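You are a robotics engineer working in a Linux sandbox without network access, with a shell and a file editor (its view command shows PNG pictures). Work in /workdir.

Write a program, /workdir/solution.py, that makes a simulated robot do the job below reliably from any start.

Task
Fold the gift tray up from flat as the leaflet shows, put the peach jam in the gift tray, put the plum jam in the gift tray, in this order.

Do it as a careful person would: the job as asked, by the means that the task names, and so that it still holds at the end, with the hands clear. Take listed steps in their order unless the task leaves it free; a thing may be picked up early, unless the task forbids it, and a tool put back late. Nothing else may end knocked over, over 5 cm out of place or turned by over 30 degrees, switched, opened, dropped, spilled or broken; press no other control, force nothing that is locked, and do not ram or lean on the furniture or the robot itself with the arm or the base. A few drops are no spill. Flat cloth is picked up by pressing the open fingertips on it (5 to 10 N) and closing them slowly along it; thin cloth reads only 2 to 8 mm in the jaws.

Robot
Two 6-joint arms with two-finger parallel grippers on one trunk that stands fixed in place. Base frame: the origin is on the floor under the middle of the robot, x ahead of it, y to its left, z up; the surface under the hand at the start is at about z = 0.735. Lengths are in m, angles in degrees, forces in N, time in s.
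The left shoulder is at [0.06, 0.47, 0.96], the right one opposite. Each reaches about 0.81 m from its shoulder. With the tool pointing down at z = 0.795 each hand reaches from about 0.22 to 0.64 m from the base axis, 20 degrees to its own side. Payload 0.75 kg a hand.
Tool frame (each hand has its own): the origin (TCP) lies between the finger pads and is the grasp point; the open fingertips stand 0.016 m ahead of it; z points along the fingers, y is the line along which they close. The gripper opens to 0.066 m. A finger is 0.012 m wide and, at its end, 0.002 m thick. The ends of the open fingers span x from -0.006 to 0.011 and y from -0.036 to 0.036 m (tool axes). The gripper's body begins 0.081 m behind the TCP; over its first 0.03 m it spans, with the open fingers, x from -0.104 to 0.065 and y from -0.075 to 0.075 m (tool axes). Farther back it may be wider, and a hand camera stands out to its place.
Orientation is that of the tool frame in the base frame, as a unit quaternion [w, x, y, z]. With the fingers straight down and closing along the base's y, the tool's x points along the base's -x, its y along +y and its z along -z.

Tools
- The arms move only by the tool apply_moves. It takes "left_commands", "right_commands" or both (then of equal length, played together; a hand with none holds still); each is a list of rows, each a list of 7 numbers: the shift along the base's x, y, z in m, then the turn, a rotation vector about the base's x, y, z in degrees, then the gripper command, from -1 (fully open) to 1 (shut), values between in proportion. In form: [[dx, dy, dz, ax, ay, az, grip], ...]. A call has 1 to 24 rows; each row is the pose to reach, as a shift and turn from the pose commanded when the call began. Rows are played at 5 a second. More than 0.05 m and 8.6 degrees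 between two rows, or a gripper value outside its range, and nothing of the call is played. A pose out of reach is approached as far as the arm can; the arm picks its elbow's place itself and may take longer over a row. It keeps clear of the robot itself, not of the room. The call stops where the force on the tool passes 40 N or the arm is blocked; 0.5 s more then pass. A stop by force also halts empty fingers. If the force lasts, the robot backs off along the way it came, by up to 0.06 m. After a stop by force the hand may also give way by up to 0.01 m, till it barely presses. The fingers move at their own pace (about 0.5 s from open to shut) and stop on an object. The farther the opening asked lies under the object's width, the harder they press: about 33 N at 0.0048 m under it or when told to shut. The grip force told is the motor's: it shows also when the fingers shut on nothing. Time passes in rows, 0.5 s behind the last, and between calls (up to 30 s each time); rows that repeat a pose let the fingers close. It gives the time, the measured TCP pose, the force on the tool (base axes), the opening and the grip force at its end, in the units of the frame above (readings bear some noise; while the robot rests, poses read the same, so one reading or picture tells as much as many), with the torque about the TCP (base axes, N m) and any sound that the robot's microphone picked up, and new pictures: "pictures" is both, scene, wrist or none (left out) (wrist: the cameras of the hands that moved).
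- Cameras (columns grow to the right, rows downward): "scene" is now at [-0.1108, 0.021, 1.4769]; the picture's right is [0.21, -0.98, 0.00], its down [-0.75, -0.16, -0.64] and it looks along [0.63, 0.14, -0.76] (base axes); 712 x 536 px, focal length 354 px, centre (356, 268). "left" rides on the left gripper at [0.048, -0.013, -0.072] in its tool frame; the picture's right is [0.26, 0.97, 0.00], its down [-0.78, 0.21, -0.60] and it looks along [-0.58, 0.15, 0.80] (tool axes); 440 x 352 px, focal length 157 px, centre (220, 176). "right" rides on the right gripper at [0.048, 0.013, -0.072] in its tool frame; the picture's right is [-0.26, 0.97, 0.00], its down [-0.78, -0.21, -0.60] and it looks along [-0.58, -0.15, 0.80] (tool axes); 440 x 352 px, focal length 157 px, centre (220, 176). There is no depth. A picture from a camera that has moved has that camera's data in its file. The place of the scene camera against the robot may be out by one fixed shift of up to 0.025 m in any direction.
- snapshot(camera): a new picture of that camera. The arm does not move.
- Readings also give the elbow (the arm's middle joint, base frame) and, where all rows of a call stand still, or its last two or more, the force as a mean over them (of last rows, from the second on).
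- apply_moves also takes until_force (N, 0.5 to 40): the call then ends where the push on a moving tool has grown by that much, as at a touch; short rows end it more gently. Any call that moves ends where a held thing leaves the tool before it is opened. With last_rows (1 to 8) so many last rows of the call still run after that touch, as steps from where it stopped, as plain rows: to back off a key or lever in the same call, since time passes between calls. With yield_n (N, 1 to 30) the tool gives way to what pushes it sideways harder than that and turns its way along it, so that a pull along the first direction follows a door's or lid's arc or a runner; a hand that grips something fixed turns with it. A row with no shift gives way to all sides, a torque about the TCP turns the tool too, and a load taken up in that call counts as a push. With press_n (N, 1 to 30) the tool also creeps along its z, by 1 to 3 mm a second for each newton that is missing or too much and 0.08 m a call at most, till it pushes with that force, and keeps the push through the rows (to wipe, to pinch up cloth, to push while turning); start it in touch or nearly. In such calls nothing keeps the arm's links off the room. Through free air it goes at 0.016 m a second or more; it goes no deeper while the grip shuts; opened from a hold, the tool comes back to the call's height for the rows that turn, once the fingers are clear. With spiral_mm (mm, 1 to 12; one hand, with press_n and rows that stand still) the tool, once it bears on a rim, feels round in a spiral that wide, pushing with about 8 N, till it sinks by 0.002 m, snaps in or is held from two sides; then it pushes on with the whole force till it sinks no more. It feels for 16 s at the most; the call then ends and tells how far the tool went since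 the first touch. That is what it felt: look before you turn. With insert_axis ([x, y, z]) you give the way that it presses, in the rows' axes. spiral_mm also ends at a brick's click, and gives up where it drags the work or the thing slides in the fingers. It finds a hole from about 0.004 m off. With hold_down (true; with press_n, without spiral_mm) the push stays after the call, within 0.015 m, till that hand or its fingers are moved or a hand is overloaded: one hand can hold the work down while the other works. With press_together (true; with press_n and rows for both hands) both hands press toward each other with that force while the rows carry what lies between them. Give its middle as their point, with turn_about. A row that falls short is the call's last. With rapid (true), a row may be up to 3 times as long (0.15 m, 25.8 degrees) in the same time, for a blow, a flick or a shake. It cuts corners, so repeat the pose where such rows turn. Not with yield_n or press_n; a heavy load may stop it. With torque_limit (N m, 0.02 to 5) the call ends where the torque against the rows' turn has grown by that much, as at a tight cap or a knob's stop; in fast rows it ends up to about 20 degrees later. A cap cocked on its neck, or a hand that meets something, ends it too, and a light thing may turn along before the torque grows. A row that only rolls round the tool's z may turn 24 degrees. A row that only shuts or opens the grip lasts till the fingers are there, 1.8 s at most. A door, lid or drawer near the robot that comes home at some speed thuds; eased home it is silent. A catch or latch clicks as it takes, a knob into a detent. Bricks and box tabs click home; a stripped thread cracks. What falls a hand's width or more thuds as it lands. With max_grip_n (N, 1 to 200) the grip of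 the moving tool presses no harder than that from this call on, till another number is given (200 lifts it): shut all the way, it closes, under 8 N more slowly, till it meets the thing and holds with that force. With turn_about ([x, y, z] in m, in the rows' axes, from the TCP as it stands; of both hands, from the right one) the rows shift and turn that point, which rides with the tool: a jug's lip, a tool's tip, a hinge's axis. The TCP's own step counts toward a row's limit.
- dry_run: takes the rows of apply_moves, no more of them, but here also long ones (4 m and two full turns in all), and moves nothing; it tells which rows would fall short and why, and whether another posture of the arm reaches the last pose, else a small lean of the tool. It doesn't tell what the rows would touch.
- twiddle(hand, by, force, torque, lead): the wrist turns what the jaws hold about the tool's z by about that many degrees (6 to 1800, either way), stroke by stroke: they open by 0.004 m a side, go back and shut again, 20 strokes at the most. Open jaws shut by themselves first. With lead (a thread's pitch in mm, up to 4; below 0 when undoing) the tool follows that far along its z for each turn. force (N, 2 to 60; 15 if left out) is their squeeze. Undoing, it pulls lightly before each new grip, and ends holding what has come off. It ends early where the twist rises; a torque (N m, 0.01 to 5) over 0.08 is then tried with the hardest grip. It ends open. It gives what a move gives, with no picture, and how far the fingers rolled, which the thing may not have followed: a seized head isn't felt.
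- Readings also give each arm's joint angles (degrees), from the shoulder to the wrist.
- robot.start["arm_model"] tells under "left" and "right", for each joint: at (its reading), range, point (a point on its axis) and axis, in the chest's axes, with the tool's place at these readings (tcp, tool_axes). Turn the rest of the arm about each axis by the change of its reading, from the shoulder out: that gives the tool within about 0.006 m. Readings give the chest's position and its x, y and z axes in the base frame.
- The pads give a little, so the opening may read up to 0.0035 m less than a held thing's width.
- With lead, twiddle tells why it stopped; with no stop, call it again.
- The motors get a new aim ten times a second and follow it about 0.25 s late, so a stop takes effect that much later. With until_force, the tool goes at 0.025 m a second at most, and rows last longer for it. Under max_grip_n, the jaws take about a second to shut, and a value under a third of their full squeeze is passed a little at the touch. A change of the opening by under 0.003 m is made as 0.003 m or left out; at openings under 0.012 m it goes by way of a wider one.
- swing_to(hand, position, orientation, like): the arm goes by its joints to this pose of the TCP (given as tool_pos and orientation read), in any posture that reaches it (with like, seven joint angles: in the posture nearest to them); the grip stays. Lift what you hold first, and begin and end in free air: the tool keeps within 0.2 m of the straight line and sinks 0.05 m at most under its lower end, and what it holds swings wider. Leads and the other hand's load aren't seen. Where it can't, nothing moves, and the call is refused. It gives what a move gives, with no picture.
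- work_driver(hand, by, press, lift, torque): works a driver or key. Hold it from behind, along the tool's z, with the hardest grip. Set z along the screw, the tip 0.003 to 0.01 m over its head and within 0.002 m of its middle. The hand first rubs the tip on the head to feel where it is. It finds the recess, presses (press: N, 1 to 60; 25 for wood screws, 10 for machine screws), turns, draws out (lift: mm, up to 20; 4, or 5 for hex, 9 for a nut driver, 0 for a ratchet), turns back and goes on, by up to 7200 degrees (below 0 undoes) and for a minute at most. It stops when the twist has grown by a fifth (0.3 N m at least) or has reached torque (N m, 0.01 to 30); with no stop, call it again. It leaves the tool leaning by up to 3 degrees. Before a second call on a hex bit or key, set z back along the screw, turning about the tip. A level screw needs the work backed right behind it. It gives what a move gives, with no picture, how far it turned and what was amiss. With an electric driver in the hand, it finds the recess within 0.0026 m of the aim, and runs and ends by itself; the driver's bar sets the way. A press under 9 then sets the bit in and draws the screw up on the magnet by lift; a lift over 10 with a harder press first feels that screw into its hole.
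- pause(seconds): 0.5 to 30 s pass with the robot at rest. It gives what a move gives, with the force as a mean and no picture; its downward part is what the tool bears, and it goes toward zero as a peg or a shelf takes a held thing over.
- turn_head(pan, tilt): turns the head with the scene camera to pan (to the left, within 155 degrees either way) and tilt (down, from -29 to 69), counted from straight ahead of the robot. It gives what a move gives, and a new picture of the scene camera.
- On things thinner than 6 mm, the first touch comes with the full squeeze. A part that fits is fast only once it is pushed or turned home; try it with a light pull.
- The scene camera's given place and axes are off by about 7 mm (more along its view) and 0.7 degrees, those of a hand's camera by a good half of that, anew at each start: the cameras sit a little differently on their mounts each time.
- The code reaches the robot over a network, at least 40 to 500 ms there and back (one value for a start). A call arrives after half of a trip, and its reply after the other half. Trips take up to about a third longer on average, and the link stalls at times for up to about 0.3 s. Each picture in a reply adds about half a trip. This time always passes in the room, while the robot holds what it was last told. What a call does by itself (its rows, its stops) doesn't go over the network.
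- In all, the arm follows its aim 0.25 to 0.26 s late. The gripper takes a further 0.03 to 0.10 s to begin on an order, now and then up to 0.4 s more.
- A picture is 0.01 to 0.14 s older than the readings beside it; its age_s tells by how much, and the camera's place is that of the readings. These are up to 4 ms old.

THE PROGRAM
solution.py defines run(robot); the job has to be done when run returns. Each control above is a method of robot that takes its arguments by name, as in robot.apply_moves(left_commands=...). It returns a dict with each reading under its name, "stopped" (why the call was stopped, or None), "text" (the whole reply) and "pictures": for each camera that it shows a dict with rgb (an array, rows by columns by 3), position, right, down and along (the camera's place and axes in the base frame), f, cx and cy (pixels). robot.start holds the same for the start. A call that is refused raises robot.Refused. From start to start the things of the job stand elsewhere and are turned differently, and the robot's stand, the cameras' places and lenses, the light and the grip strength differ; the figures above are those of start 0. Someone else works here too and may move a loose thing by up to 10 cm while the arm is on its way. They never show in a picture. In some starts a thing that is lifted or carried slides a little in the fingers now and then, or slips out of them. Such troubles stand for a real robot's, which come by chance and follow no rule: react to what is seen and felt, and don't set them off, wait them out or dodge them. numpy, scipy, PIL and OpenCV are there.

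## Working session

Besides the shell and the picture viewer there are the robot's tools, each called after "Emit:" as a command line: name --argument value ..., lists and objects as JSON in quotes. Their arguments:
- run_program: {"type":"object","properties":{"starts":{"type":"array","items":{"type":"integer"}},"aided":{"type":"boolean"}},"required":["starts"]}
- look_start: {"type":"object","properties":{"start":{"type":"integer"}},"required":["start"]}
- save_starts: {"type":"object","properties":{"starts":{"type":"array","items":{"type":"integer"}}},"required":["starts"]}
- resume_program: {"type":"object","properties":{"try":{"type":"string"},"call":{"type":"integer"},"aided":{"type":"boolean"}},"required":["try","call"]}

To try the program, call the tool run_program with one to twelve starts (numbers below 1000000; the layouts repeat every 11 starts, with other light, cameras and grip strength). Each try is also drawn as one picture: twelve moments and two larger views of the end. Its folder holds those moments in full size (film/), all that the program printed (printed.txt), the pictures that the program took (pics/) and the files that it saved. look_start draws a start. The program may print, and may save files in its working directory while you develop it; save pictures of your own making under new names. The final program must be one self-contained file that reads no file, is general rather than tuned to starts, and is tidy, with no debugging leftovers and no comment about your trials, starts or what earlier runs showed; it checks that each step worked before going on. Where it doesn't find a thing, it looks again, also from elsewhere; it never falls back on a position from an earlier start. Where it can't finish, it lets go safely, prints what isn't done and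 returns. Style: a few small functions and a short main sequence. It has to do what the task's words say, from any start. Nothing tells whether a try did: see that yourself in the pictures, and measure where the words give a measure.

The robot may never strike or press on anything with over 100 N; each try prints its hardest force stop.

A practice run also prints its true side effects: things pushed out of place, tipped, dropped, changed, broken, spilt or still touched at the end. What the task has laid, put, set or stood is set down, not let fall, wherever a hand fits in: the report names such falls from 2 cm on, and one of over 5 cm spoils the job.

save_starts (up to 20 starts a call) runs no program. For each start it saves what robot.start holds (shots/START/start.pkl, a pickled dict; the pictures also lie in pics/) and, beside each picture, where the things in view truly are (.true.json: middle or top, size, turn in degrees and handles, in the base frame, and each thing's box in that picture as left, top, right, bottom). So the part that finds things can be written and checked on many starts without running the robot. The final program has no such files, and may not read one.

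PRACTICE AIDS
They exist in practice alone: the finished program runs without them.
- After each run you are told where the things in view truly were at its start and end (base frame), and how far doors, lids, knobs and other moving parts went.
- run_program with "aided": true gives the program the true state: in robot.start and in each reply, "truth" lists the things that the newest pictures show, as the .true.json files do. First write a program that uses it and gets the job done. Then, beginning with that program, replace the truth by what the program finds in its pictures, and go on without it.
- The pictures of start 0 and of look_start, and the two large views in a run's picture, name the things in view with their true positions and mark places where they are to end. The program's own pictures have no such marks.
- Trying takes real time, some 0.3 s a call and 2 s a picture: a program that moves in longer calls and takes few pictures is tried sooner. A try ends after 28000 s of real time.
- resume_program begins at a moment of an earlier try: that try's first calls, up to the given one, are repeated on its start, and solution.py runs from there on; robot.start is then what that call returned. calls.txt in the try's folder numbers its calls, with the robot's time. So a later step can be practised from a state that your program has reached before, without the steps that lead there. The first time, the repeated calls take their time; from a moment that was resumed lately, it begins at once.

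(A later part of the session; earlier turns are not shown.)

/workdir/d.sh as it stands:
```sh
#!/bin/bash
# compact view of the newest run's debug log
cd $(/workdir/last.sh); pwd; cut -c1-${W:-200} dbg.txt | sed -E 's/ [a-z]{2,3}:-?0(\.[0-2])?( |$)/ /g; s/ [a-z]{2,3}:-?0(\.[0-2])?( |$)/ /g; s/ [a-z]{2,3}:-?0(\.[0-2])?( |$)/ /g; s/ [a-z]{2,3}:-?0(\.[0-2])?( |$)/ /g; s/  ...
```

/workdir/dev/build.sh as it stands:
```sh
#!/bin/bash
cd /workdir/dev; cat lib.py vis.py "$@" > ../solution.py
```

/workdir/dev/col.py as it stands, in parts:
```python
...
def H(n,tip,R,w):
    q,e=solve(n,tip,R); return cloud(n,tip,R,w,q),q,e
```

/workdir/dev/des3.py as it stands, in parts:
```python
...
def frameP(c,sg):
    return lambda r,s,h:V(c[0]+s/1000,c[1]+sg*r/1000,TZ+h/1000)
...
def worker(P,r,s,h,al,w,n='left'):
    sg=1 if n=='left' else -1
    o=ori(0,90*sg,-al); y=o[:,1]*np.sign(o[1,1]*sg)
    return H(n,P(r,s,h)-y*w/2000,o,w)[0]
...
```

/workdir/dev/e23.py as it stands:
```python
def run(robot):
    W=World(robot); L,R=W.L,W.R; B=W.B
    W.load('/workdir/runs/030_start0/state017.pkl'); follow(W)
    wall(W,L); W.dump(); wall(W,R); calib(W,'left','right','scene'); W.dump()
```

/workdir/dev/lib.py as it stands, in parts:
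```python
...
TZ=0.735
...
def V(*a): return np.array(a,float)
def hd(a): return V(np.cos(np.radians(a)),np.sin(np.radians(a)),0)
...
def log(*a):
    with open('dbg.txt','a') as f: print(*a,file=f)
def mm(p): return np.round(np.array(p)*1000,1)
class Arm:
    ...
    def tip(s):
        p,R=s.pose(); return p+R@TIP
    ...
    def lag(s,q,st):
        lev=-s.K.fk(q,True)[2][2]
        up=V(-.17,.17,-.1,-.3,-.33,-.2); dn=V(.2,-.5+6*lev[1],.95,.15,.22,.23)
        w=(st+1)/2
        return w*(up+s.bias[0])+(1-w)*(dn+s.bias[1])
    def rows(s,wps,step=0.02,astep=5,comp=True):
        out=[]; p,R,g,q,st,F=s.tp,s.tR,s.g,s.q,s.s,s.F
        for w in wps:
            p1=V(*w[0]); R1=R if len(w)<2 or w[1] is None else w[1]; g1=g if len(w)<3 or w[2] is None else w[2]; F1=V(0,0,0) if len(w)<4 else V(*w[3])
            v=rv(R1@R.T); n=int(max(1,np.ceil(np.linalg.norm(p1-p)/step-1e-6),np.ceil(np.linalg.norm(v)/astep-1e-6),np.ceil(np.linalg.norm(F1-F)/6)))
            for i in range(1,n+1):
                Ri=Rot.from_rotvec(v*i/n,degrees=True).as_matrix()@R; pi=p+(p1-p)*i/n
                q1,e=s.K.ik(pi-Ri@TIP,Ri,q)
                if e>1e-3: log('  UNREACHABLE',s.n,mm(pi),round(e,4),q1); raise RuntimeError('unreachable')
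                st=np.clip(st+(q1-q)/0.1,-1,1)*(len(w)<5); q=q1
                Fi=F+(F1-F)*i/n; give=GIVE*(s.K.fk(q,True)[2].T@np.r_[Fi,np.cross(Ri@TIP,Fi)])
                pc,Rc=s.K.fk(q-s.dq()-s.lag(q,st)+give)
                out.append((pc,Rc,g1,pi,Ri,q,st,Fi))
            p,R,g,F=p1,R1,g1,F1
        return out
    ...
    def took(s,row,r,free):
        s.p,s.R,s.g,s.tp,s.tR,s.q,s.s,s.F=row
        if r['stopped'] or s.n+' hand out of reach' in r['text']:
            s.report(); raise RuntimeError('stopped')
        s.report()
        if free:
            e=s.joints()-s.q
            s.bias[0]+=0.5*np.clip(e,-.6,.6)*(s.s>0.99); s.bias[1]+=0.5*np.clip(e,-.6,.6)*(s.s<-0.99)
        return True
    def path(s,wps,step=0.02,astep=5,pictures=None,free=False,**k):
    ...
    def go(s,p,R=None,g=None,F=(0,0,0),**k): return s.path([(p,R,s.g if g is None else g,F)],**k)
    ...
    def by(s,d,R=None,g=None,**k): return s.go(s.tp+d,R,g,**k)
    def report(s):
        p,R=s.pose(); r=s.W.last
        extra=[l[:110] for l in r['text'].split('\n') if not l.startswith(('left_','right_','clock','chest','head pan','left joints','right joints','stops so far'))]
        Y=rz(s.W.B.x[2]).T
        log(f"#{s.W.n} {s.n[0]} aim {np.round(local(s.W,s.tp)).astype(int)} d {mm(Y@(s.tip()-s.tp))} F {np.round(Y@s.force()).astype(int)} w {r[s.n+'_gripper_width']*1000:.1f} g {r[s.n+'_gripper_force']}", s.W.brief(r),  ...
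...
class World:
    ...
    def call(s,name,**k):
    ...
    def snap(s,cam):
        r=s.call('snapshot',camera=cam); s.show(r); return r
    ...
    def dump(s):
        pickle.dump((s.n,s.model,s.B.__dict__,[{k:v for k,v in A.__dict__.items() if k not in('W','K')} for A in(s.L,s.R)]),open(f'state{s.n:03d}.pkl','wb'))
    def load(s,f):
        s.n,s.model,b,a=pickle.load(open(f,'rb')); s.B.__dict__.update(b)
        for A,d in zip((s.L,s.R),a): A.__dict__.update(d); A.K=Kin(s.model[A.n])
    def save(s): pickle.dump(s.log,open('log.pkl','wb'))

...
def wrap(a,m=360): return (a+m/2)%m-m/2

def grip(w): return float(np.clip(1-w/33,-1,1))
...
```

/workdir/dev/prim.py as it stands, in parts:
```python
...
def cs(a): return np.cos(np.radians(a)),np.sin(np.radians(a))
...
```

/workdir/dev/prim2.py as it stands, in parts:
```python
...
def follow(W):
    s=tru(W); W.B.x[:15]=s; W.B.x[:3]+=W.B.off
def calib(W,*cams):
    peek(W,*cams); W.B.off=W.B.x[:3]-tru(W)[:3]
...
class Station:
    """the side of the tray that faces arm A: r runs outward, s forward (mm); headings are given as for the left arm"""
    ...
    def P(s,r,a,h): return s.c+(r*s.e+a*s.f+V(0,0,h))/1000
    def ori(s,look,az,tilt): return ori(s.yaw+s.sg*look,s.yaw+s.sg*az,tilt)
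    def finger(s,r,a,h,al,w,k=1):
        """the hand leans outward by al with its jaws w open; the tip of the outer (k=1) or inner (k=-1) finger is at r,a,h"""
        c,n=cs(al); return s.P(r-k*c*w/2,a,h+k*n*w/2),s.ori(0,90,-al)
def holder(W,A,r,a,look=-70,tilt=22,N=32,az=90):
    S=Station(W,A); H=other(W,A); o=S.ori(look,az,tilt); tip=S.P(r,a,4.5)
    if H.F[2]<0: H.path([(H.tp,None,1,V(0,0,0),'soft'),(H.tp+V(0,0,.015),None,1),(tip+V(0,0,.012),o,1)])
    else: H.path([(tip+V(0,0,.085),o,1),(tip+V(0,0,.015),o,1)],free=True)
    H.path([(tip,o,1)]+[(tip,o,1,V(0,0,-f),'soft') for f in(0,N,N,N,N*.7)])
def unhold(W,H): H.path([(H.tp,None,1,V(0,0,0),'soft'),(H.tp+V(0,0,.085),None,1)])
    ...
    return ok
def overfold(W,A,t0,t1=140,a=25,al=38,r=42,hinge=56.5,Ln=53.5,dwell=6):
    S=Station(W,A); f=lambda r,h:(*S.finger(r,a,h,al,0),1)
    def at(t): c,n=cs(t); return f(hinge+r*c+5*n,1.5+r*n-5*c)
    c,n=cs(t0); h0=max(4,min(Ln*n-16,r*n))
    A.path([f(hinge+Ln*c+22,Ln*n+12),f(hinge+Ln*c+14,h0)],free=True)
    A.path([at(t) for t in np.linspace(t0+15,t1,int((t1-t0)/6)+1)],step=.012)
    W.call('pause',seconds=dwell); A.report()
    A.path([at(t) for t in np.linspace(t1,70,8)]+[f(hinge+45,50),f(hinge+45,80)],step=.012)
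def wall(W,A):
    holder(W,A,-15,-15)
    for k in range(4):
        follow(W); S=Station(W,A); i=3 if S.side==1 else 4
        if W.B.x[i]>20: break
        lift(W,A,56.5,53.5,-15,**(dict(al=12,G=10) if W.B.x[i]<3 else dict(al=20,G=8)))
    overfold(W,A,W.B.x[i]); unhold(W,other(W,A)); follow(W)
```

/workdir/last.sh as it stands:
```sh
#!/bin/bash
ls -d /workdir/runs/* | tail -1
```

```bash
cd /workdir/dev; cat > plot.py <<'E'
import numpy as np
from PIL import Image, ImageDraw
def grid(cells,cols,out,w=290,h=250):
    im=Image.new('RGB',(w*cols,h*((len(cells)+cols-1)//cols)),'white'); d=ImageDraw.Draw(im)
    for k,ser in enumerate(cells):
        X=np.concatenate([s[0] for s in ser]); Y=np.concatenate([s[1] for s in ser]); ox,oy=k%cols*w,k//cols*h
        d.rectangle([ox,oy,ox+w-1,oy+h-1],outline='gray'); d.text((ox+3,oy+2),'x %.2f..%.2f y %.2f..%.2f'%(X.min(),X.max(),Y.min(),Y.max()),fill='black')
        for (x,y),c in zip(ser,['red','blue','orange','green','black','purple']*9):
            for a,b in zip(x,y):
                u=ox+8+(a-X.min())/(np.ptp(X)+1e-9)*(w-16); v=oy+h-8-(b-Y.min())/(np.ptp(Y)+1e-9)*(h-26); d.ellipse([u-1.5,v-1.5,u+1.5,v+1.5],fill=c)
    im.save(out)
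E
sed -i "s/^import matplotlib.*/from plot import grid/; s/^fig,ax=.*/C=[[] for i in range(12)]/; s/ax\[0,j\].plot.*/C[j].append((np.clip(q1-q0,-4,4)[:,j],e[:,j])); C[6+j].append((tau[:,j],e[:,j]))/; s/^ax\[0,0\].*/grid(C,6,'\/tmp\/v\/a.png')/" id1.py; python3 id1.py
```

```text
0 left read vs joints [0.034  0.0429 0.0781 0.073  0.0777 0.0773]
   0 [0.13 0.01 0.   0.   0.   0.  ] rms 0.18 | by sign [-0.18  0.    0.    0.    0.    0.    0.  ] rms 0.08 tau -0.24 0.23
   1 [  0.12   9.44 -33.36  21.    17.6   -8.92] rms 0.83 | by sign [-1.54 -1.46 -2.46 -4.31 -0.68  0.31 -0.28] rms 0.47 tau 1.37 0.65
   2 [ 0.13  0.5  -0.    1.87  0.57 -2.04] rms 0.26 | by sign [-0.47 -0.81 -0.   -3.31 -0.97  0.12 -0.35] rms 0.30 tau -2.95 3.73
   3 [ 0.48 -0.05  0.   -0.   -1.02 -0.98] rms 0.27 | by sign [-0.2  -0.07  0.    0.    0.33 -1.07  1.69] rms 0.22 tau -0.05 0.06
   4 [ 0.02 -0.19 -0.    0.   -4.25  1.07] rms 0.39 | by sign [-0.32 -0.16 -0.    0.   -3.3   2.51  0.47] rms 0.22 tau 0.18 1.19
   5 [ 1.08  0.    0.    0.   -0.    1.9 ] rms 0.32 | by sign [-0.19 -0.01  0.    0.   -0.    2.62  0.  ] rms 0.29 tau -0.03 0.04
0 right read vs joints [0.0246 0.0317 0.0557 0.0465 0.0652 0.0638]
   0 [ 0.1  -0.01  0.    0.    0.    0.  ] rms 0.13 | by sign [-0.14 -0.02  0.    0.    0.    0.    0.  ] rms 0.06 tau -0.18 0.12
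   1 [ 0.2   6.97  2.31  5.23  6.43 -2.3 ] rms 0.81 | by sign [-1.1  -0.04 -1.06 -2.91 -0.3   0.69  0.34] rms 0.09 tau 0.21 0.61
   2 [ 0.13  1.01 -0.    2.65  2.1  -2.82] rms 0.23 | by sign [ 0.36 -0.38 -0.    0.44 -1.04 -2.4   2.63] rms 0.25 tau -3.32 3.22
   3 [ 0.54  0.04  0.    0.   -1.21 -0.68] rms 0.25 | by sign [-0.17 -0.01  0.    0.   -0.52 -0.25 -1.37] rms 0.19 tau -0.03 0.04
   4 [-0.01 -0.13  0.    0.   -3.84  1.46] rms 0.33 | by sign [-0.21 -0.2  -0.   -0.   -2.77  3.14  0.87] rms 0.25 tau 0.40 -0.77
   5 [ 0.89 -0.06  0.    0.   -0.    1.  ] rms 0.32 | by sign [-0.25 -0.04  0.    0.   -0.    1.89 -0.  ] rms 0.22 tau -0.00 -0.01
1 left read vs joints [0.0268 0.0434 0.0794 0.058  0.0758 0.0656]
   0 [0.14 0.   0.   0.   0.   0.  ] rms 0.15 | by sign [-0.13  0.    0.    0.    0.    0.    0.  ] rms 0.11 tau -0.28 0.15
   1 [  0.12   9.83 -58.92  34.59  22.29 -14.73] rms 0.81 | by sign [-5.04 -1.36 -3.41 -6.07 -0.31  2.95 -6.66] rms 0.52 tau 0.33 1.29
   2 [ 0.09 -0.03  0.   -1.36 -0.91  1.  ] rms 0.60 | by sign [-1.14 -0.11 -0.   -3.02  0.31  0.69 -3.03] rms 0.68 tau -2.25 2.56
   3 [ 0.38 -0.02  0.   -0.   -3.68  0.79] rms 0.25 | by sign [-0.16 -0.04  0.   -0.   -1.69  0.48 -0.22] rms 0.19 tau -0.02 0.04
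   4 [ 0.02  0.01 -0.    0.   -1.75 -2.32] rms 0.43 | by sign [-0.15  0.03  0.    0.   -0.69 -1.28  1.13] rms 0.40 tau 0.48 -0.41
   5 [ 1.38  0.04  0.    0.    0.   -3.24] rms 0.26 | by sign [-0.11  0.01 -0.    0.    0.   -2.55 -0.  ] rms 0.24 tau -0.05 0.01
1 right read vs joints [0.0297 0.0281 0.059  0.0611 0.0608 0.0676]
   0 [0.16 0.   0.   0.   0.   0.  ] rms 0.17 | by sign [-0.16  0.02  0.    0.    0.    0.    0.  ] rms 0.11 tau -0.29 0.31
   1 [ 0.3   5.24  6.7   2.59  2.91 -1.24] rms 0.76 | by sign [-1.36 -0.38 -1.04 -2.51 -0.86  0.29 -0.31] rms 0.15 tau 0.19 0.93
   2 [ 0.14  1.24 -0.    4.83 -2.04  1.02] rms 0.32 | by sign [-1.57  0.55  0.    2.23 -2.26  1.13 -4.22] rms 0.31 tau -2.56 2.36
   3 [ 0.48  0.02  0.   -0.   -1.33 -0.24] rms 0.23 | by sign [-0.19 -0.04 -0.   -0.   -0.39  0.06  1.32] rms 0.17 tau -0.04 0.01
   4 [-0.01  0.06 -0.    0.   -1.59 -2.17] rms 0.38 | by sign [-0.3  -0.06  0.    0.   -1.35  0.28  0.03] rms 0.25 tau -0.14 -0.19
   5 [-0.87 -0.02  0.    0.    0.   -2.4 ] rms 0.31 | by sign [-0.18  0.01 -0.    0.    0.   -1.7   0.  ] rms 0.25 tau 0.01 -0.02
```

View /tmp/v/a.png

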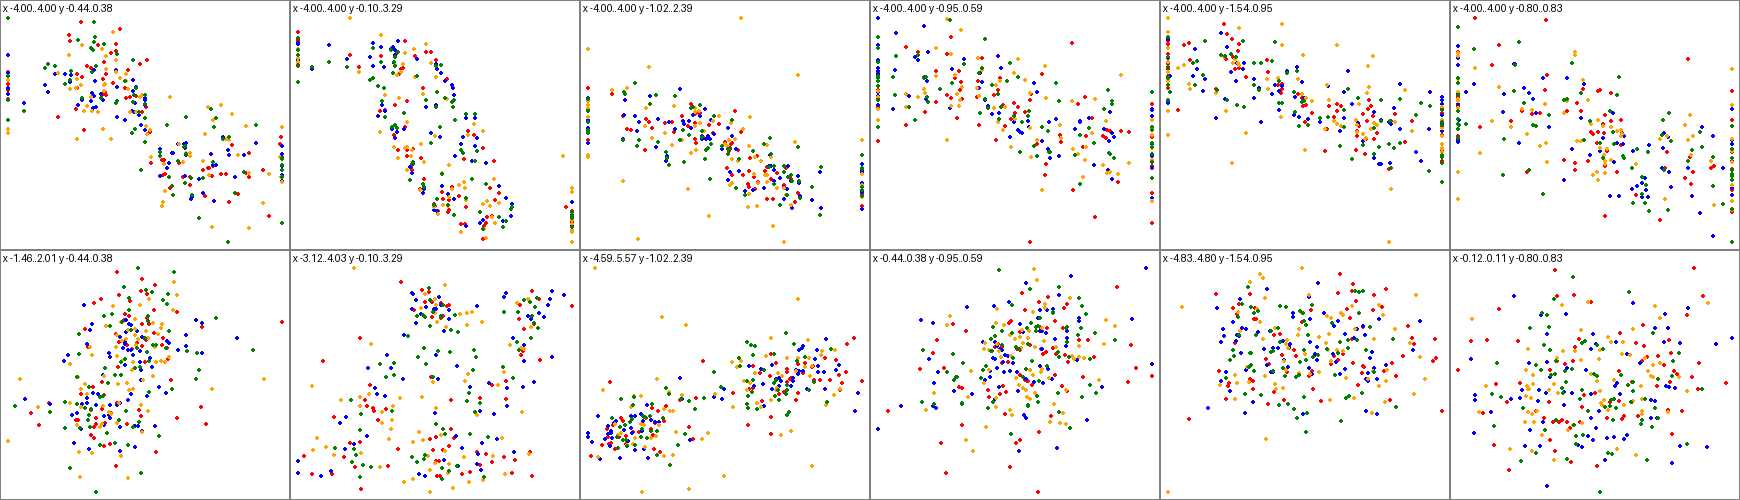

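```bash
cd /workdir/dev; python3 - <<'E'
s=open('lib.py').read()
s=s.replace("st=np.clip(st+(q1-q)/0.1,-1,1)*(len(w)<5); q=q1","st=np.clip(st+(q1-q)/0.1,-1,1) if len(w)<5 else V(0,1,0,0,0,0); q=q1")
s=s.replace("up=V(-.17,.17,-.1,-.3,-.33,-.2); dn=V(.2,-.5+6*lev[1],.95,.15,.22,.23)","up=V(-.16,.25,.05,-.2,-.3,-.2); dn=V(.16,-.5+6*lev[1],.95,.18,.22,.2)")
s=s.replace("0.5*np.clip(e,-.6,.6)","V(.2,.4,.4,.15,.15,.15)*np.clip(e,-.6,.6)")
open('lib.py','w').write(s)
s=open('prim2.py').read()
s=s.replace("N=32,az=90","N=27,az=90").replace("for f in(0,N,N,N,N*.7)])","for f in(0,N,N)])")
s=s.replace("    overfold(W,A,W.B.x[i]); unhold","    else: raise RuntimeError('wall')\n    overfold(W,A,W.B.x[i]); unhold")
open('prim2.py','w').write(s)
E
./build.sh prim.py prim2.py e23.py
```

```text
(no output)
```

Emit:
resume_program --try "030_start0" --call 17 --aided true

```text
start 0: the program ran to its end; ended at 156 s after 49 calls; force stops 0; side effects: none; picture: runs/035_start0/film.png
truly, at the start (base frame, m): gift tray middle [0.42, -0.012, 0.736], turned -66.0 degrees; peach jam middle [0.559, 0.241, 0.782], turned 71.0 degrees; gift tray inside top [0.423, -0.01, 0.738], turned -66.0 degrees; plum jam middle [0.461, 0.292, 0.782], turned 51.0 degrees; gift tray front wall middle [0.344, -0.047, 0.736], turned to -0.0 degrees (shut 90.0, open 0.0); gift tray right front ear middle [0.393, -0.15, 0.736], turned to -0.0 degrees (shut 90.0, open 0.0); gift tray left front ear middle [0.298, 0.058, 0.736], turned to -0.0 degrees (shut 90.0, open 0.0); gift tray right outer wall middle [0.469, -0.121, 0.736], turned to 0.0 degrees (shut 90.0, open 0.0); gift tray left outer wall middle [0.37, 0.097, 0.736], turned to 0.0 degrees (shut 90.0, open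 0.0); gift tray right wall top middle [0.482, -0.148, 0.736], turned to -0.0 degrees (shut 90.0, open 0.0); gift tray back wall middle [0.495, 0.022, 0.736], turned to -0.0 degrees (shut 90.0, open 0.0); gift tray left wall top middle [0.358, 0.124, 0.736], turned to -0.0 degrees (shut 90.0, open 0.0); gift tray right inner wall middle [0.494, -0.175, 0.736], turned to -0.0 degrees (shut 90.0, open 0.0); gift tray right back ear middle [0.542, -0.083, 0.736], turned to -0.0 degrees (shut 90.0, open 0.0); gift tray left back ear middle [0.447, 0.126, 0.736], turned to 0.0 degrees (shut 90.0, open 0.0); gift tray left inner wall middle [0.345, 0.151, 0.736], turned to -0.0 degrees (shut 90.0, open 0.0)
truly, at the end (base frame, m): gift tray middle [0.421, -0.056, 0.736], turned -9.0 degrees; peach jam middle [0.559, 0.241, 0.782], turned 71.0 degrees; gift tray inside top [0.422, -0.052, 0.738], turned -9.0 degrees; plum jam middle [0.461, 0.292, 0.782], turned 51.0 degrees; gift tray front wall middle [0.412, -0.117, 0.763], turned to 78.5 degrees (shut 90.0, open 0.0); gift tray back wall middle [0.432, 0.009, 0.761], turned to 69.3 degrees (shut 90.0, open 0.0); gift tray right front ear middle [0.525, -0.135, 0.761], turned to -1.1 degrees (shut 90.0, open 0.0); gift tray left back ear middle [0.319, 0.027, 0.76], turned to 0.0 degrees (shut 90.0, open 0.0); gift tray left outer wall middle [0.303, -0.037, 0.737], turned to 0.1 degrees (shut 90.0, open 0.0); gift tray left front ear middle [0.298, -0.099, 0.761], turned to -1.1 degrees (shut 90.0, open 0.0); gift tray right back ear middle [0.545, -0.01, 0.76], turned to 0.1 degrees (shut 90.0, open 0.0); gift tray right outer wall middle [0.54, -0.075, 0.737], turned to 0.1 degrees (shut 90.0, open 0.0); gift tray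 left wall top middle [0.273, -0.032, 0.737], turned to -0.1 degrees (shut 90.0, open 0.0); gift tray right wall top middle [0.569, -0.08, 0.737], turned to -0.1 degrees (shut 90.0, open 0.0); gift tray left inner wall middle [0.244, -0.028, 0.737], turned to 0.0 degrees (shut 90.0, open 0.0); gift tray right inner wall middle [0.598, -0.084, 0.737], turned to 0.1 degrees (shut 90.0, open 0.0)
truly, parts that move: gift tray front wall turns from 90 (shut) to 0 (open) degrees: -0 at the start, -0 to 134.7 on the way, 78.5 at the end; gift tray right front ear turns from 90 (shut) to 0 (open) degrees: -0 at the start, -1.1 to -0 on the way, -1.1 at the end; gift tray left front ear turns from 90 (shut) to 0 (open) degrees: -0 at the start, -1.1 to 0.1 on the way, -1.1 at the end; gift tray right outer wall turns from 90 (shut) to 0 (open) degrees: 0 at the start, 0 to 0.2 on the way, 0.1 at the end; gift tray left outer wall turns from 90 (shut) to 0 (open) degrees: 0 at the start, 0 to 0.1 on the way, 0.1 at the end; gift tray right wall top turns from 90 (shut) to 0 (open) degrees: -0 at the start, -0.1 to -0 on the way, -0.1 at the end; gift tray back wall turns from 90 (shut) to 0 (open) degrees: -0 at the start, -0 to 127.9 on the way, 69.3 at the end; gift tray left wall top turns from 90 (shut) to 0 (open) degrees: -0 at the start, -0.1 to -0 on the way, -0.1 at the end
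```

```bash
cd /workdir; W=170 ./d.sh
```

```text
/workdir/runs/035_start0
#18 r aim [-15 -15 20] d [-0.9 0.8 0.9] F [2 2 4] w 0.0 g 24.5 | [415 -56] -9 
#19 r aim [-15 -15 4] d [-2.2 0.1 0.] F [1 4 23] w 0.0 g 24.5 | [415 -55] -9 
#20 l aim [-15 87 31] d [-3.5 2.2 -1.4] F [-7 5 4] w 60.0 g 0.2 | [415 -55] -9 
#21 l aim [-15 87 16] d [-2.2 0.5 -1.9] F [-3 4 3] w 60.0 g 0.1 | [415 -55] -9 
#22 l aim [-15 87 7] d [-2.8 0.9 1.6] F [-10 8 15] w 60.4 g 1.9 | [415 -55] -9 
#23 l aim [-15 87 7] d [-2.2 2.9 0.6] F [-13 11 17] w 55.6 g 3.3 | [415 -56] -9 
#24 l aim [-15 83 6] d [-0.2 2.1 0.6] F [-15 21 15] w 47.6 g 6.9 | [415 -56] -9 
#25 l aim [-15 79 26] d [2.1 8.1 -9.2] F [-5 16 -8] w 37.2 g 7.5 | [416 -58] -10 bw:13.2
#26 l aim [-15 77 30] d [4.6 7. -3.5] F [-4 15 -6] w 34.0 g 8.2 | [417 -59] -11 bw:23.8
#27 l aim [-15 75 34] d [-2.3 -15.9 10.2] F [0 1 -6] w 10.4 g 0.0 | [417 -60] -11 bw:7.8
#28 l aim [-15 60 50] d [-3.9 -15. 6.3] F [-14 13 2] w 0.0 g 12.4 | [417 -60] -11 bw:7.8
#29 l aim [-15 100 60] d [1.9 -2.3 1.7] F [16 -13 -4] w 66.0 g 0.1 | [417 -60] -11 bw:7.8
#30 l aim [-15 88 35] d [1.9 -1.2 0.9] F [3 -2 3] w 60.0 g 0.0 | [417 -60] -11 bw:7.8
#31 l aim [-15 88 20] d [1.4 -0.7 1.] F [4 -1 4] w 60.0 g 0.0 | [417 -60] -11 bw:7.8
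#32 l aim [-15 88 11] d [0.8 0.2 1.7] F [-9 6 12] w 59.6 g 0.0 | [417 -60] -11 bw:7.8
#33 l aim [-15 88 11] d [1.2 9.2 -5.5] F [-7 9 11] w 20.8 g 2.6 | [417 -60] -11 bw:7.8
#34 l aim [-15 100 4] d [1.5 -2.2 1.1] F [5 4 14] w 18.0 g 6.5 | [418 -60] -11 bw:7.8
#35 l aim [-15 96 24] d [1.3 -0.4 -2.7] F [-2 7 -9] w 9.6 g 5.1 | [418 -60] -11 bw:28.6
#36 l aim [-15 95 28] d [1.4 -3.3 2.5] F [-3 6 -6] w 6.4 g 11.9 | [418 -60] -11 bw:40.3
#37 l aim [-15 92 33] d [1.4 -4.6 2.1] F [-2 6 -8] w 5.2 g 7.7 | [418 -60] -11 bw:47.1
#38 l aim [-15 77 48] d [0.2 -3.2 -2.3] F [-14 14 -2] w 2.4 g 8.0 | [417 -59] -11 bw:67.1
#39 l aim [-15 77 48] d [-0.1 -4. -2.7] F [-11 10 -2] w 2.4 g 7.4 | [417 -59] -11 bw:68.3
#40 l aim [-15 117 58] d [0.2 -0.8 0.6] F [16 -9 -4] w 66.0 g 0.0 | [417 -59] -11 bw:35.8
#41 l aim [25 114 15] d [0.5 0.6 0.8] F [-13 6 5] w 0.0 g 26.1 | [417 -59] -11 bw:35.8
#42 l aim [25 28 32] d [6.3 8.4 0.] F [-16 14 5] w 0.0 g 26.2 | [417 -59] -11 bw:126
#43 l aim [25 28 32] d [6.8 7.1 -0.6] F [-9 10 4] w 0.0 g 25.0 | [417 -59] -11 bw:128
#44 l aim [25 102 80] d [0.7 0.4 0.1] F [-2 0 -7] w 0.0 g 25.8 | [417 -59] -11 bw:74.4
#45 r aim [-17 -13 90] d [0.8 -0.7 -0.8] F [-1 -1 -7] w 0.0 g 24.2 | [417 -59] -11 bw:74.3
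#46 l aim [-15 15 20] d [-1.9 1.5 -3.6] F [-5 5 4] w 0.0 g 25.5 | [417 -59] -11 bw:74.3
#47 l aim [-15 15 4] d [0.2 0.6 1.] F [14 -11 26] w 0.0 g 25.6 | [418 -60] -11 bw:69.3
#48 r aim [-15 -87 31] d [0.9 1.1 1.4] F [1 2 4] w 59.6 g 0.0 | [418 -60] -11 bw:69.3
#49 r aim [-15 -87 16] d [0.8 0.7 0.8] F [2 4 4] w 59.6 g 0.0 | [418 -60] -11 bw:69.3
#50 r aim [-15 -87 7] d [0.5 -1. 0.2] F [-1 -3 14] w 59.6 g 1.5 | [418 -60] -11 bw:69.3
#51 r aim [-15 -87 7] d [0.8 -4. -1.] F [-3 -9 15] w 52.0 g 2.3 | [418 -60] -11 bw:69.3
#52 r aim [-15 -85 6] d [1.4 -2.7 -0.7] F [-7 -21 12] w 43.6 g 7.9 | [418 -60] -11 bw:69.3
#53 r aim [-15 -81 26] d [3.9 -5.2 -7.3] F [1 -14 -9] w 34.8 g 8.1 | [420 -56] -10 bw:69.3 fw:15.8
#54 r aim [-15 -79 29] d [4.3 -5.2 -6.8] F [-2 -18 -8] w 34.4 g 7.9 | [420 -55] -10 bw:69.3 fw:20.3
#55 r aim [-15 -76 34] d [5.5 -3.1 -0.8] F [-4 -20 -3] w 31.2 g 8.2 | [421 -54] -9 bw:69.3 fw:33.9
#56 r aim [-15 -62 50] d [2.8 13.6 12.7] F [-6 -10 2] w 9.6 g 0.0 | [421 -54] -9 bw:69.3 fw:30.2
#57 r aim [-15 -62 50] d [2.2 15. 13.7] F [-6 -8 1] w 0.0 g 0.0 | [421 -54] -9 bw:69.3 fw:30.2
#58 r aim [-15 -102 60] d [-0.6 0.7 -1.3] F [8 10 -5] w 65.6 g 0.0 | [421 -55] -9 bw:69.3 fw:30.2
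#59 r aim [25 -117 11] d [1.2 -0.4 1.1] F [-7 -6 5] w 0.0 g 26.3 | [421 -55] -9 bw:69.3 fw:30.2
#60 r aim [25 -28 32] d [4. -3. 0.2] F [-6 -12 6] w 0.0 g 25.7 | [421 -55] -9 bw:69.3 fw:133
#61 r aim [25 -28 32] d [3.9 -2. -0.8] F [-4 -9 5] w 0.0 g 25.5 | [421 -55] -9 bw:69.3 fw:135
#62 r aim [25 -102 80] d [0.7 -0.7 -1.2] F [-1 -1 -7] w 0.0 g 25.6 | [421 -55] -9 bw:69.3 fw:78.6
#63 l aim [-18 11 90] d [1.8 0.6 1.2] F [-2 2 -6] w 0.0 g 26.0 | [421 -56] -9 bw:69.3 fw:78.5
 LOOK ('left', 'right', 'scene') 560 759 [421.9 -58.8] -9.5 w+:70~1 w-:78~0 [0.1 -0.6 0. 2. -1. 0.9] [-0.7 -0. -0.2 0.1 2. 2.8]
 TRUTH | [421 -56] -9 bw:69.3 fw:78.5
 tip in tray left [-15.8 11.8 91.5]
 tip in tray right [26.6 -100.9 80.8]
66 155.5 s snapshot
```

```bash
cd /workdir/dev; python3 - <<'E'
s=open('prim2.py').read()
a=s.index('def overfold'); b=s.index('def wall')
s=s[:a]+'''def trim(A,n=2,gain=.9):
    aim=A.tp.copy()
    for k in range(n): A.path([(A.tp+gain*(aim-A.tip()),None,None,A.F)]*6); log('      trim',mm(A.tip()-aim))
def overfold(W,A,t0,t1=143,a=25,al=38,r=42,hinge=56.5,Ln=53.5,dwell=6):
    S=Station(W,A); f=lambda r,h:(*S.finger(r,a,h,al,0),1)
    def at(t): c,n=cs(t); return f(hinge+r*c+4*n,1.5+r*n-4*c)
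    c,n=cs(t0); h0=max(4,min(Ln*n-16,r*n))
    A.path([f(hinge+Ln*c+22,Ln*n+32),f(hinge+Ln*c+22,Ln*n+12),f(hinge+Ln*c+14,h0)],free=True)
    A.path([at(t) for t in np.linspace(t0+15,t1,int((t1-t0)/6)+1)],step=.012); trim(A)
    W.call('pause',seconds=dwell); A.report()
    A.path([at(t) for t in np.linspace(t1,70,8)]+[f(hinge+45,50),f(hinge+45,80)],step=.012)
def carry(W,A,c1,turn,side,look):
    """side: heading from the tray's middle to the wall that is gripped"""
    x=W.B.x; c0=V(x[0],x[1],TZ); side=x[2]+90+wrap(side-x[2]-90,180)*0+180*round(wrap(side-x[2]-90)/180); look=side+90*round(wrap(look-side)/90)
    def at(t,h,g): return (c0+(V(*c1,TZ)-c0)*t+hd(side+turn*t)*.058+V(0,0,h/1000),ori(look+turn*t),g)
    A.path([at(0,85,grip(36)),at(0,25,grip(36))],free=True); A.path([at(0,25,1)],max_grip_n=25)
    A.path([at(0,40,1)]+[at(t,40,1) for t in np.linspace(0,1,int(abs(turn)/7)+2)]+[at(1,25,1)],astep=8)
    A.path([at(1,25,grip(30))],max_grip_n=200); A.path([at(1,90,grip(30))]); x[:3]=*c1,x[2]+turn
def ear(W,A,s,t1=140,al=20,rho=35,h=30,dwell=4):
    S=Station(W,A)
    def at(t,off=7,h=h):
        c,n=cs(t); return (*S.finger(90+rho*c+off*n,s*(56.5-rho*n+off*c),h,al,0),1)
    A.path([at(0,22,75),at(0,22)],free=True)
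    A.path([at(t) for t in np.linspace(0,t1,16)]); trim(A,1)
    W.call('pause',seconds=dwell); A.report()
    A.path([at(t) for t in np.linspace(t1,75,5)]+[at(65),at(65,7,75)])
'''+s[b:]
open('prim2.py','w').write(s)
E
cat > e25.py <<'E'
def run(robot):
    W=World(robot); L,R=W.L,W.R; B=W.B
    W.load('/workdir/runs/035_start0/state066.pkl'); follow(W)
    L.by(V(0,.08,0))
    holder(W,L,-5,-15,N=20); overfold(W,L,70); unhold(W,R); R.by(V(0,-.08,0)); follow(W)
    holder(W,R,-5,-15,N=20); overfold(W,R,78); unhold(W,L); follow(W)
    R.go(V(.36,-.25,.9),ori(0,90,15))
    carry(W,L,(.36,-.12),90-B.x[2],90,0); follow(W); S=Station(W,L)
    L.go(S.P(150,0,90),S.ori(0,90,-20),g=1); L.go(S.P(150,0,70)); R.go(S.P(-10,0,90),S.ori(-90,90,22),g=1); calib(W,'left','right','scene'); W.dump()
    holder(W,L,-10,0,look=-90,N=20); ear(W,L,1); ear(W,L,-1); W.dump(); W.snap('scene')
E
./build.sh prim.py prim2.py e25.py
```

```text
(no output)
```

Emit:
resume_program --try "035_start0" --call 66 --aided true

```text
start 0: the program crashed; ended at 173 s after 6 calls; force stops 1, the hardest at 40 N; side effects: gift tray is still touched; gift tray back is still touched; picture: runs/036_start0/film.png
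truly, at the start (base frame, m): gift tray middle [0.42, -0.012, 0.736], turned -66.0 degrees; peach jam middle [0.559, 0.241, 0.782], turned 71.0 degrees; gift tray inside top [0.423, -0.01, 0.738], turned -66.0 degrees; plum jam middle [0.461, 0.292, 0.782], turned 51.0 degrees; gift tray front wall middle [0.344, -0.047, 0.736], turned to -0.0 degrees (shut 90.0, open 0.0); gift tray right front ear middle [0.393, -0.15, 0.736], turned to -0.0 degrees (shut 90.0, open 0.0); gift tray left front ear middle [0.298, 0.058, 0.736], turned to -0.0 degrees (shut 90.0, open 0.0); gift tray right outer wall middle [0.469, -0.121, 0.736], turned to 0.0 degrees (shut 90.0, open 0.0); gift tray left outer wall middle [0.37, 0.097, 0.736], turned to 0.0 degrees (shut 90.0, open 0.0); gift tray right wall top middle [0.482, -0.148, 0.736], turned to -0.0 degrees (shut 90.0, open 0.0); gift tray back wall middle [0.495, 0.022, 0.736], turned to -0.0 degrees (shut 90.0, open 0.0); gift tray left wall top middle [0.358, 0.124, 0.736], turned to -0.0 degrees (shut 90.0, open 0.0); gift tray right inner wall middle [0.494, -0.175, 0.736], turned to -0.0 degrees (shut 90.0, open 0.0); gift tray right back ear middle [0.542, -0.083, 0.736], turned to -0.0 degrees (shut 90.0, open 0.0); gift tray left back ear middle [0.447, 0.126, 0.736], turned to 0.0 degrees (shut 90.0, open 0.0); gift tray left inner wall middle [0.345, 0.151, 0.736], turned to -0.0 degrees (shut 90.0, open 0.0)
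truly, at the end (base frame, m): gift tray middle [0.422, -0.057, 0.736], turned -10.0 degrees; peach jam middle [0.559, 0.241, 0.782], turned 71.0 degrees; gift tray inside top [0.423, -0.053, 0.738], turned -10.0 degrees; plum jam middle [0.461, 0.292, 0.782], turned 51.0 degrees; gift tray back wall middle [0.428, -0.02, 0.755], turned to 137.0 degrees (shut 90.0, open 0.0); gift tray front wall middle [0.412, -0.118, 0.763], turned to 78.4 degrees (shut 90.0, open 0.0); gift tray right back ear middle [0.542, -0.037, 0.755], turned to -4.9 degrees (shut 90.0, open 0.0); gift tray right outer wall middle [0.54, -0.077, 0.737], turned to 0.1 degrees (shut 90.0, open 0.0); gift tray left outer wall middle [0.304, -0.037, 0.737], turned to 0.8 degrees (shut 90.0, open 0.0); gift tray left front ear middle [0.299, -0.099, 0.761], turned to -1.1 degrees (shut 90.0, open 0.0); gift tray left back ear middle [0.316, 0.001, 0.755], turned to -4.9 degrees (shut 90.0, open 0.0); gift tray right wall top middle [0.57, -0.082, 0.737], turned to -0.1 degrees (shut 90.0, open 0.0); gift tray right front ear middle [0.525, -0.137, 0.761], turned to -1.1 degrees (shut 90.0, open 0.0); gift tray left wall top middle [0.274, -0.032, 0.737], turned to -0.1 degrees (shut 90.0, open 0.0); gift tray right inner wall middle [0.599, -0.087, 0.737], turned to 0.1 degrees (shut 90.0, open 0.0); gift tray left inner wall middle [0.245, -0.027, 0.738], turned to 0.0 degrees (shut 90.0, open 0.0)
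truly, parts that move: gift tray front wall turns from 90 (shut) to 0 (open) degrees: -0 at the start, -0 to 134.7 on the way, 78.4 at the end; gift tray right front ear turns from 90 (shut) to 0 (open) degrees: -0 at the start, -1.1 to -0 on the way, -1.1 at the end; gift tray left front ear turns from 90 (shut) to 0 (open) degrees: -0 at the start, -1.1 to 0.1 on the way, -1.1 at the end; gift tray right outer wall turns from 90 (shut) to 0 (open) degrees: 0 at the start, 0 to 0.2 on the way, 0.1 at the end; gift tray left outer wall turns from 90 (shut) to 0 (open) degrees: 0 at the start, 0 to 0.8 on the way, 0.8 at the end; gift tray right wall top turns from 90 (shut) to 0 (open) degrees: -0 at the start, -0.1 to -0 on the way, -0.1 at the end; gift tray back wall turns from 90 (shut) to 0 (open) degrees: -0 at the start, -0 to 137 on the way, 137 at the end; gift tray left wall top turns from 90 (shut) to 0 (open) degrees: -0 at the start, -0.1 to -0 on the way, -0.1 at the end
Traceback (most recent call last):
  File "solution.py", line 533, in run
    holder(W,L,-5,-15,N=20); overfold(W,L,70); unhold(W,R); R.by(V(0,-.08,0)); follow(W)
                             ~~~~~~~~^^^^^^^^
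  File "solution.py", line 503, in overfold
    A.path([at(t) for t in np.linspace(t0+15,t1,int((t1-t0)/6)+1)],step=.012); trim(A)
                                                                               ~~~~^^^
  File "solution.py", line 497, in trim
    for k in range(n): A.path([(A.tp+gain*(aim-A.tip()),None,None,A.F)]*6); log('      trim',mm(A.tip()-aim))
                       ~~~~~~^^^^^^^^^^^^^^^^^^^^^^^^^^^^^^^^^^^^^^^^^^^^^
  File "solution.py", line 105, in path
    if not s.took(ch[-1],r,free): break
           ~~~~~~^^^^^^^^^^^^^^^
  File "solution.py", line 92, in took
    s.report(); raise RuntimeError('stopped')
                ^^^^^^^^^^^^^^^^^^^^^^^^^^^^^
RuntimeError: stopped
```

```bash
cd /workdir; W=170 ./d.sh
```

```text
/workdir/runs/036_start0
#67 l aim [-31 90 90] d [2.4 -1.1 1.] F [13 -9 -4] w 0.0 g 26.2 | [421 -56] -9 bw:69.3 fw:78.5
#68 r aim [-15 -5 20] d [-0.8 -0.5 -1.3] F [2 0 4] w 0.0 g 25.4 | [421 -56] -9 bw:69.3 fw:78.5
#69 r aim [-15 -5 4] d [-0.5 -0.6 0.4] F [1 1 18] w 0.0 g 25.5 | [422 -56] -9 bw:69.3 fw:78.5
#70 l aim [25 89 34] d [0.2 0.7 1.] F [-13 7 4] w 0.0 g 26.2 | [422 -56] -9 bw:69.3 fw:78.5
#71 l aim [25 25 30] d [3.8 5.9 0.1] F [-18 16 7] w 0.0 g 26.4 | [422 -56] -9 bw:135 fw:78.5
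#72 l aim [22 20 30] d [7.9 8.9 -0.5] F [1 -2 3] w 0.0 g 25.3 | [422 -57] -10 bw:137 fw:78.4 lbe:-4.9 rbe:-4.9 stopped in row 4 (right hand): the force on the tool pa
72 172.9 s apply_moves
           ~~~~~~^^^^^^^^^^^^^^^
  File "solution.py", line 92, in took
    s.report(); raise RuntimeError('stopped')
                ^^^^^^^^^^^^^^^^^^^^^^^^^^^^^
RuntimeError: stopped
```

```bash
cd /workdir; ls runs/036_start0/film; python3 -c "
from PIL import Image
im=Image.open('runs/036_start0/film.png'); print(im.size)"; tail -2 runs/036_start0/calls.txt; cat > dev/des6.py <<'E'
__name__='x'
exec(open('/workdir/dev/des3.py').read())
c=(.422,-.056); P=frameP(c,1)
Wc=worker(P,20,22,30,38,0)
for r in (-5,-15):
  for look in (-70,-90,-45):
    C,q,e=H('right',P(r,-15,4),ori(look,90,22),0); t=cKDTree(Wc); d,i=t.query(C); k=d.argmin(); print(r,look,d.min()*1000,(C[k]-V(*c,TZ))*1000)
E
python3 dev/des6.py
```

```text
00_26s.png
01_42s.png
02_54s.png
03_59s.png
04_71s.png
05_83s.png
06_100s.png
07_113s.png
08_128s.png
09_135s.png
10_155s.png
11_173s.png
(1280, 1000)
71 171.6 s apply_moves
72 172.9 s apply_moves
-5 -70 25.326126296147336 [-12.8822  22.7366  99.332 ]
-5 -90 17.764163728175873 [ 8.     18.6302 97.6729]
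-5 -45 17.06171835825549 [ 28.6992   4.8759 146.0426]
-15 -70 31.835044043108994 [-12.8822  12.7366  99.332 ]
-15 -90 27.374701908273945 [ 8.      8.6302 97.6729]
-15 -45 26.463948058058612 [ 28.6992  -2.8016 140.294 ]
```

```bash
cd /workdir; python3 -c "
from PIL import Image
im=Image.open('runs/036_start0/film.png'); im.crop((0,520,1280,1000)).save('/tmp/v/a.png'); print(Image.open('runs/036_start0/film/11_173s.png').size)"
```

```text
(640, 400)
```

View /tmp/v/a.png

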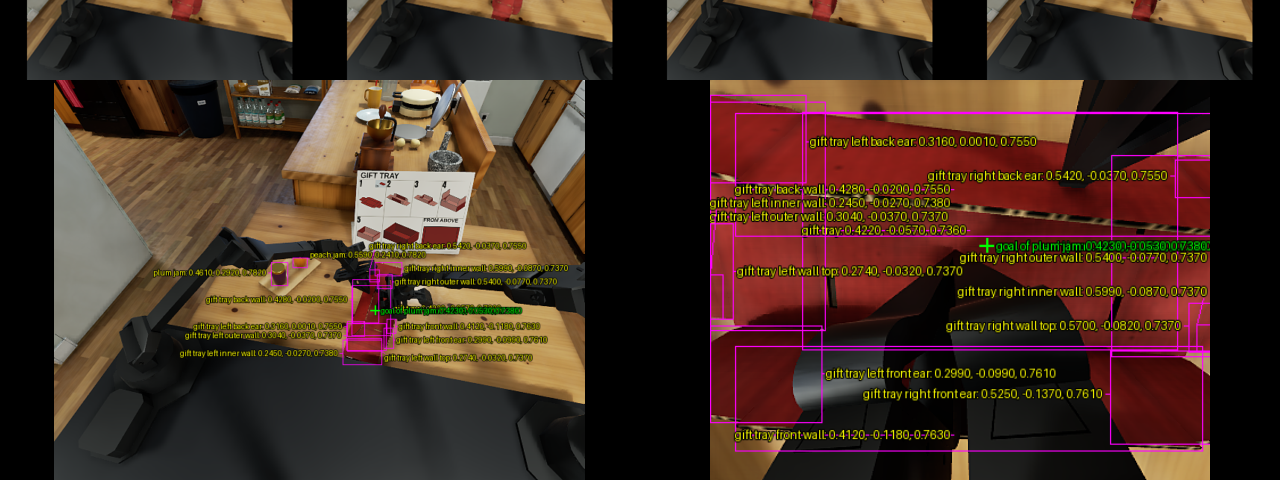

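```bash
cd /workdir/dev; sed -i 's/,step=.012); trim(A)$/,step=.012)/' prim2.py; cat > e25.py <<'E'
def run(robot):
    W=World(robot); L,R=W.L,W.R; B=W.B
    W.load('/workdir/runs/035_start0/state066.pkl'); follow(W)
    L.by(V(0,.08,0))
    holder(W,L,-8,-15,N=15); overfold(W,L,70); unhold(W,R); follow(W)
    R.go(V(.36,-.25,.9),ori(0,90,15))
    carry(W,L,(.36,-.12),90-B.x[2],90,0); follow(W); S=Station(W,L)
    L.go(S.P(150,0,90),S.ori(0,90,-20),g=1); L.go(S.P(150,0,70)); R.go(S.P(-10,0,90),S.ori(-90,90,22),g=1); calib(W,'left','right','scene'); W.dump()
    holder(W,L,-10,0,look=-90,N=20); ear(W,L,1); ear(W,L,-1); W.dump(); W.snap('scene')
E
./build.sh prim.py prim2.py e25.py
```

```text
(no output)
```

Emit:
resume_program --try "035_start0" --call 66 --aided true

```text
start 0: the program crashed; ended at 187 s after 9 calls; force stops 0; side effects: none; picture: runs/037_start0/film.png
truly, at the start (base frame, m): gift tray middle [0.42, -0.012, 0.736], turned -66.0 degrees; peach jam middle [0.559, 0.241, 0.782], turned 71.0 degrees; gift tray inside top [0.423, -0.01, 0.738], turned -66.0 degrees; plum jam middle [0.461, 0.292, 0.782], turned 51.0 degrees; gift tray front wall middle [0.344, -0.047, 0.736], turned to -0.0 degrees (shut 90.0, open 0.0); gift tray right front ear middle [0.393, -0.15, 0.736], turned to -0.0 degrees (shut 90.0, open 0.0); gift tray left front ear middle [0.298, 0.058, 0.736], turned to -0.0 degrees (shut 90.0, open 0.0); gift tray right outer wall middle [0.469, -0.121, 0.736], turned to 0.0 degrees (shut 90.0, open 0.0); gift tray left outer wall middle [0.37, 0.097, 0.736], turned to 0.0 degrees (shut 90.0, open 0.0); gift tray right wall top middle [0.482, -0.148, 0.736], turned to -0.0 degrees (shut 90.0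, open 0.0); gift tray back wall middle [0.495, 0.022, 0.736], turned to -0.0 degrees (shut 90.0, open 0.0); gift tray left wall top middle [0.358, 0.124, 0.736], turned to -0.0 degrees (shut 90.0, open 0.0); gift tray right inner wall middle [0.494, -0.175, 0.736], turned to -0.0 degrees (shut 90.0, open 0.0); gift tray right back ear middle [0.542, -0.083, 0.736], turned to -0.0 degrees (shut 90.0, open 0.0); gift tray left back ear middle [0.447, 0.126, 0.736], turned to 0.0 degrees (shut 90.0, open 0.0); gift tray left inner wall middle [0.345, 0.151, 0.736], turned to -0.0 degrees (shut 90.0, open 0.0)
truly, at the end (base frame, m): gift tray middle [0.422, -0.056, 0.736], turned -9.0 degrees; peach jam middle [0.559, 0.241, 0.782], turned 71.0 degrees; gift tray inside top [0.422, -0.052, 0.738], turned -9.0 degrees; plum jam middle [0.461, 0.292, 0.782], turned 51.0 degrees; gift tray back wall middle [0.431, 0.004, 0.763], turned to 80.6 degrees (shut 90.0, open 0.0); gift tray right back ear middle [0.545, -0.014, 0.761], turned to -1.0 degrees (shut 90.0, open 0.0); gift tray left back ear middle [0.318, 0.023, 0.761], turned to -1.0 degrees (shut 90.0, open 0.0); gift tray right outer wall middle [0.54, -0.075, 0.737], turned to 0.0 degrees (shut 90.0, open 0.0); gift tray right wall top middle [0.57, -0.08, 0.737], turned to -0.1 degrees (shut 90.0, open 0.0); gift tray front wall middle [0.412, -0.117, 0.763], turned to 77.5 degrees (shut 90.0, open 0.0); gift tray right front ear middle [0.525, -0.136, 0.761], turned to -1.1 degrees (shut 90.0, open 0.0); gift tray right inner wall middle [0.598, -0.085, 0.737], turned to 0.1 degrees (shut 90.0, open 0.0); gift tray left outer wall middle [0.303, -0.037, 0.737], turned to 0.1 degrees (shut 90.0, open 0.0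); gift tray left front ear middle [0.298, -0.099, 0.761], turned to -1.1 degrees (shut 90.0, open 0.0); gift tray left wall top middle [0.274, -0.032, 0.737], turned to -0.1 degrees (shut 90.0, open 0.0); small jam board middle [0.51, 0.267, 0.741], turned 63.0 degrees
truly, parts that move: gift tray front wall turns from 90 (shut) to 0 (open) degrees: -0 at the start, -0 to 78.5 on the way, 77.5 at the end; gift tray right front ear turns from 90 (shut) to 0 (open) degrees: -0 at the start, -1.1 to -0 on the way, -1.1 at the end; gift tray left front ear turns from 90 (shut) to 0 (open) degrees: -0 at the start, -1.1 to -0 on the way, -1.1 at the end; gift tray right outer wall turns from 90 (shut) to 0 (open) degrees: 0 at the start, 0 to 0.1 on the way, 0 at the end; gift tray left outer wall turns from 90 (shut) to 0 (open) degrees: 0 at the start, 0 to 0.1 on the way, 0.1 at the end; gift tray right wall top turns from 90 (shut) to 0 (open) degrees: -0 at the start, -0.1 to -0 on the way, -0.1 at the end; gift tray back wall turns from 90 (shut) to 0 (open) degrees: -0 at the start, -0 to 136.4 on the way, 80.6 at the end; gift tray left wall top turns from 90 (shut) to 0 (open) degrees: -0 at the start, -0.1 to -0 on the way, -0.1 at the end
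Traceback (most recent call last):
  File "solution.py", line 535, in run
    carry(W,L,(.36,-.12),90-B.x[2],90,0); follow(W); S=Station(W,L)
    ~~~~~^^^^^^^^^^^^^^^^^^^^^^^^^^^^^^^
  File "solution.py", line 510, in carry
    A.path([at(0,85,grip(36)),at(0,25,grip(36))],free=True); A.path([at(0,25,1)],max_grip_n=25)
    ~~~~~~^^^^^^^^^^^^^^^^^^^^^^^^^^^^^^^^^^^^^^^^^^^^^^^^^
  File "solution.py", line 99, in path
    rows=s.rows(wps,step,astep)
  File "solution.py", line 81, in rows
    if e>1e-3: log('  UNREACHABLE',s.n,mm(pi),round(e,4),q1); raise RuntimeError('unreachable')
                                                              ^^^^^^^^^^^^^^^^^^^^^^^^^^^^^^^^^
RuntimeError: unreachable
```

```bash
cd /workdir; W=170 ./d.sh
```

```text
/workdir/runs/037_start0
#67 l aim [-31 90 90] d [2.3 -1.2 0.9] F [13 -9 -4] w 0.0 g 26.2 | [421 -56] -9 bw:69.3 fw:78.5
#68 r aim [-15 -8 20] d [-0.5 -0.4 0.3] F [3 2 4] w 0.0 g 25.4 | [421 -56] -9 bw:69.3 fw:78.5
#69 r aim [-15 -8 4] d [-0.4 -0.1 0.5] F [-4 -5 14] w 0.0 g 25.5 | [422 -56] -9 bw:69.3 fw:77.5
#70 l aim [25 89 34] d [0.2 0.3 1.4] F [-12 6 4] w 0.0 g 26.2 | [422 -56] -9 bw:69.3 fw:77.5
#71 l aim [25 25 30] d [4.3 5.1 0.8] F [-19 16 7] w 0.0 g 26.3 | [422 -56] -9 bw:135 fw:77.5
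#72 l aim [25 25 30] d [4.5 4.4 0.3] F [-12 11 6] w 0.0 g 25.8 | [422 -56] -9 bw:136 fw:77.5 lbe:-3.6 rbe:-3.6
#73 l aim [25 102 80] d [2.2 -0.3 2.3] F [2 -2 -6] w 0.0 g 25.6 | [422 -56] -9 bw:80.6 fw:77.5
#74 r aim [-15 -8 90] d [0.6 1. 0.6] F [0 1 -7] w 0.0 g 26.0 | [422 -56] -9 bw:80.6 fw:77.5
#75 r aim [-31 -199 165] d [0.5 -0.2 -1.6] F [9 8 -2] w 0.0 g 25.5 | [422 -56] -9 bw:80.6 fw:77.5
 UNREACHABLE left [432.4 -1.6 820.] 0.0591 [51.5077 70. 10.5659 0.0295 97.5543 42.0026]
75 187.3 s apply_moves
    rows=s.rows(wps,step,astep)
  File "solution.py", line 81, in rows
    if e>1e-3: log('  UNREACHABLE',s.n,mm(pi),round(e,4),q1); raise RuntimeError('unreachable')
                                                              ^^^^^^^^^^^^^^^^^^^^^^^^^^^^^^^^^
RuntimeError: unreachable
```

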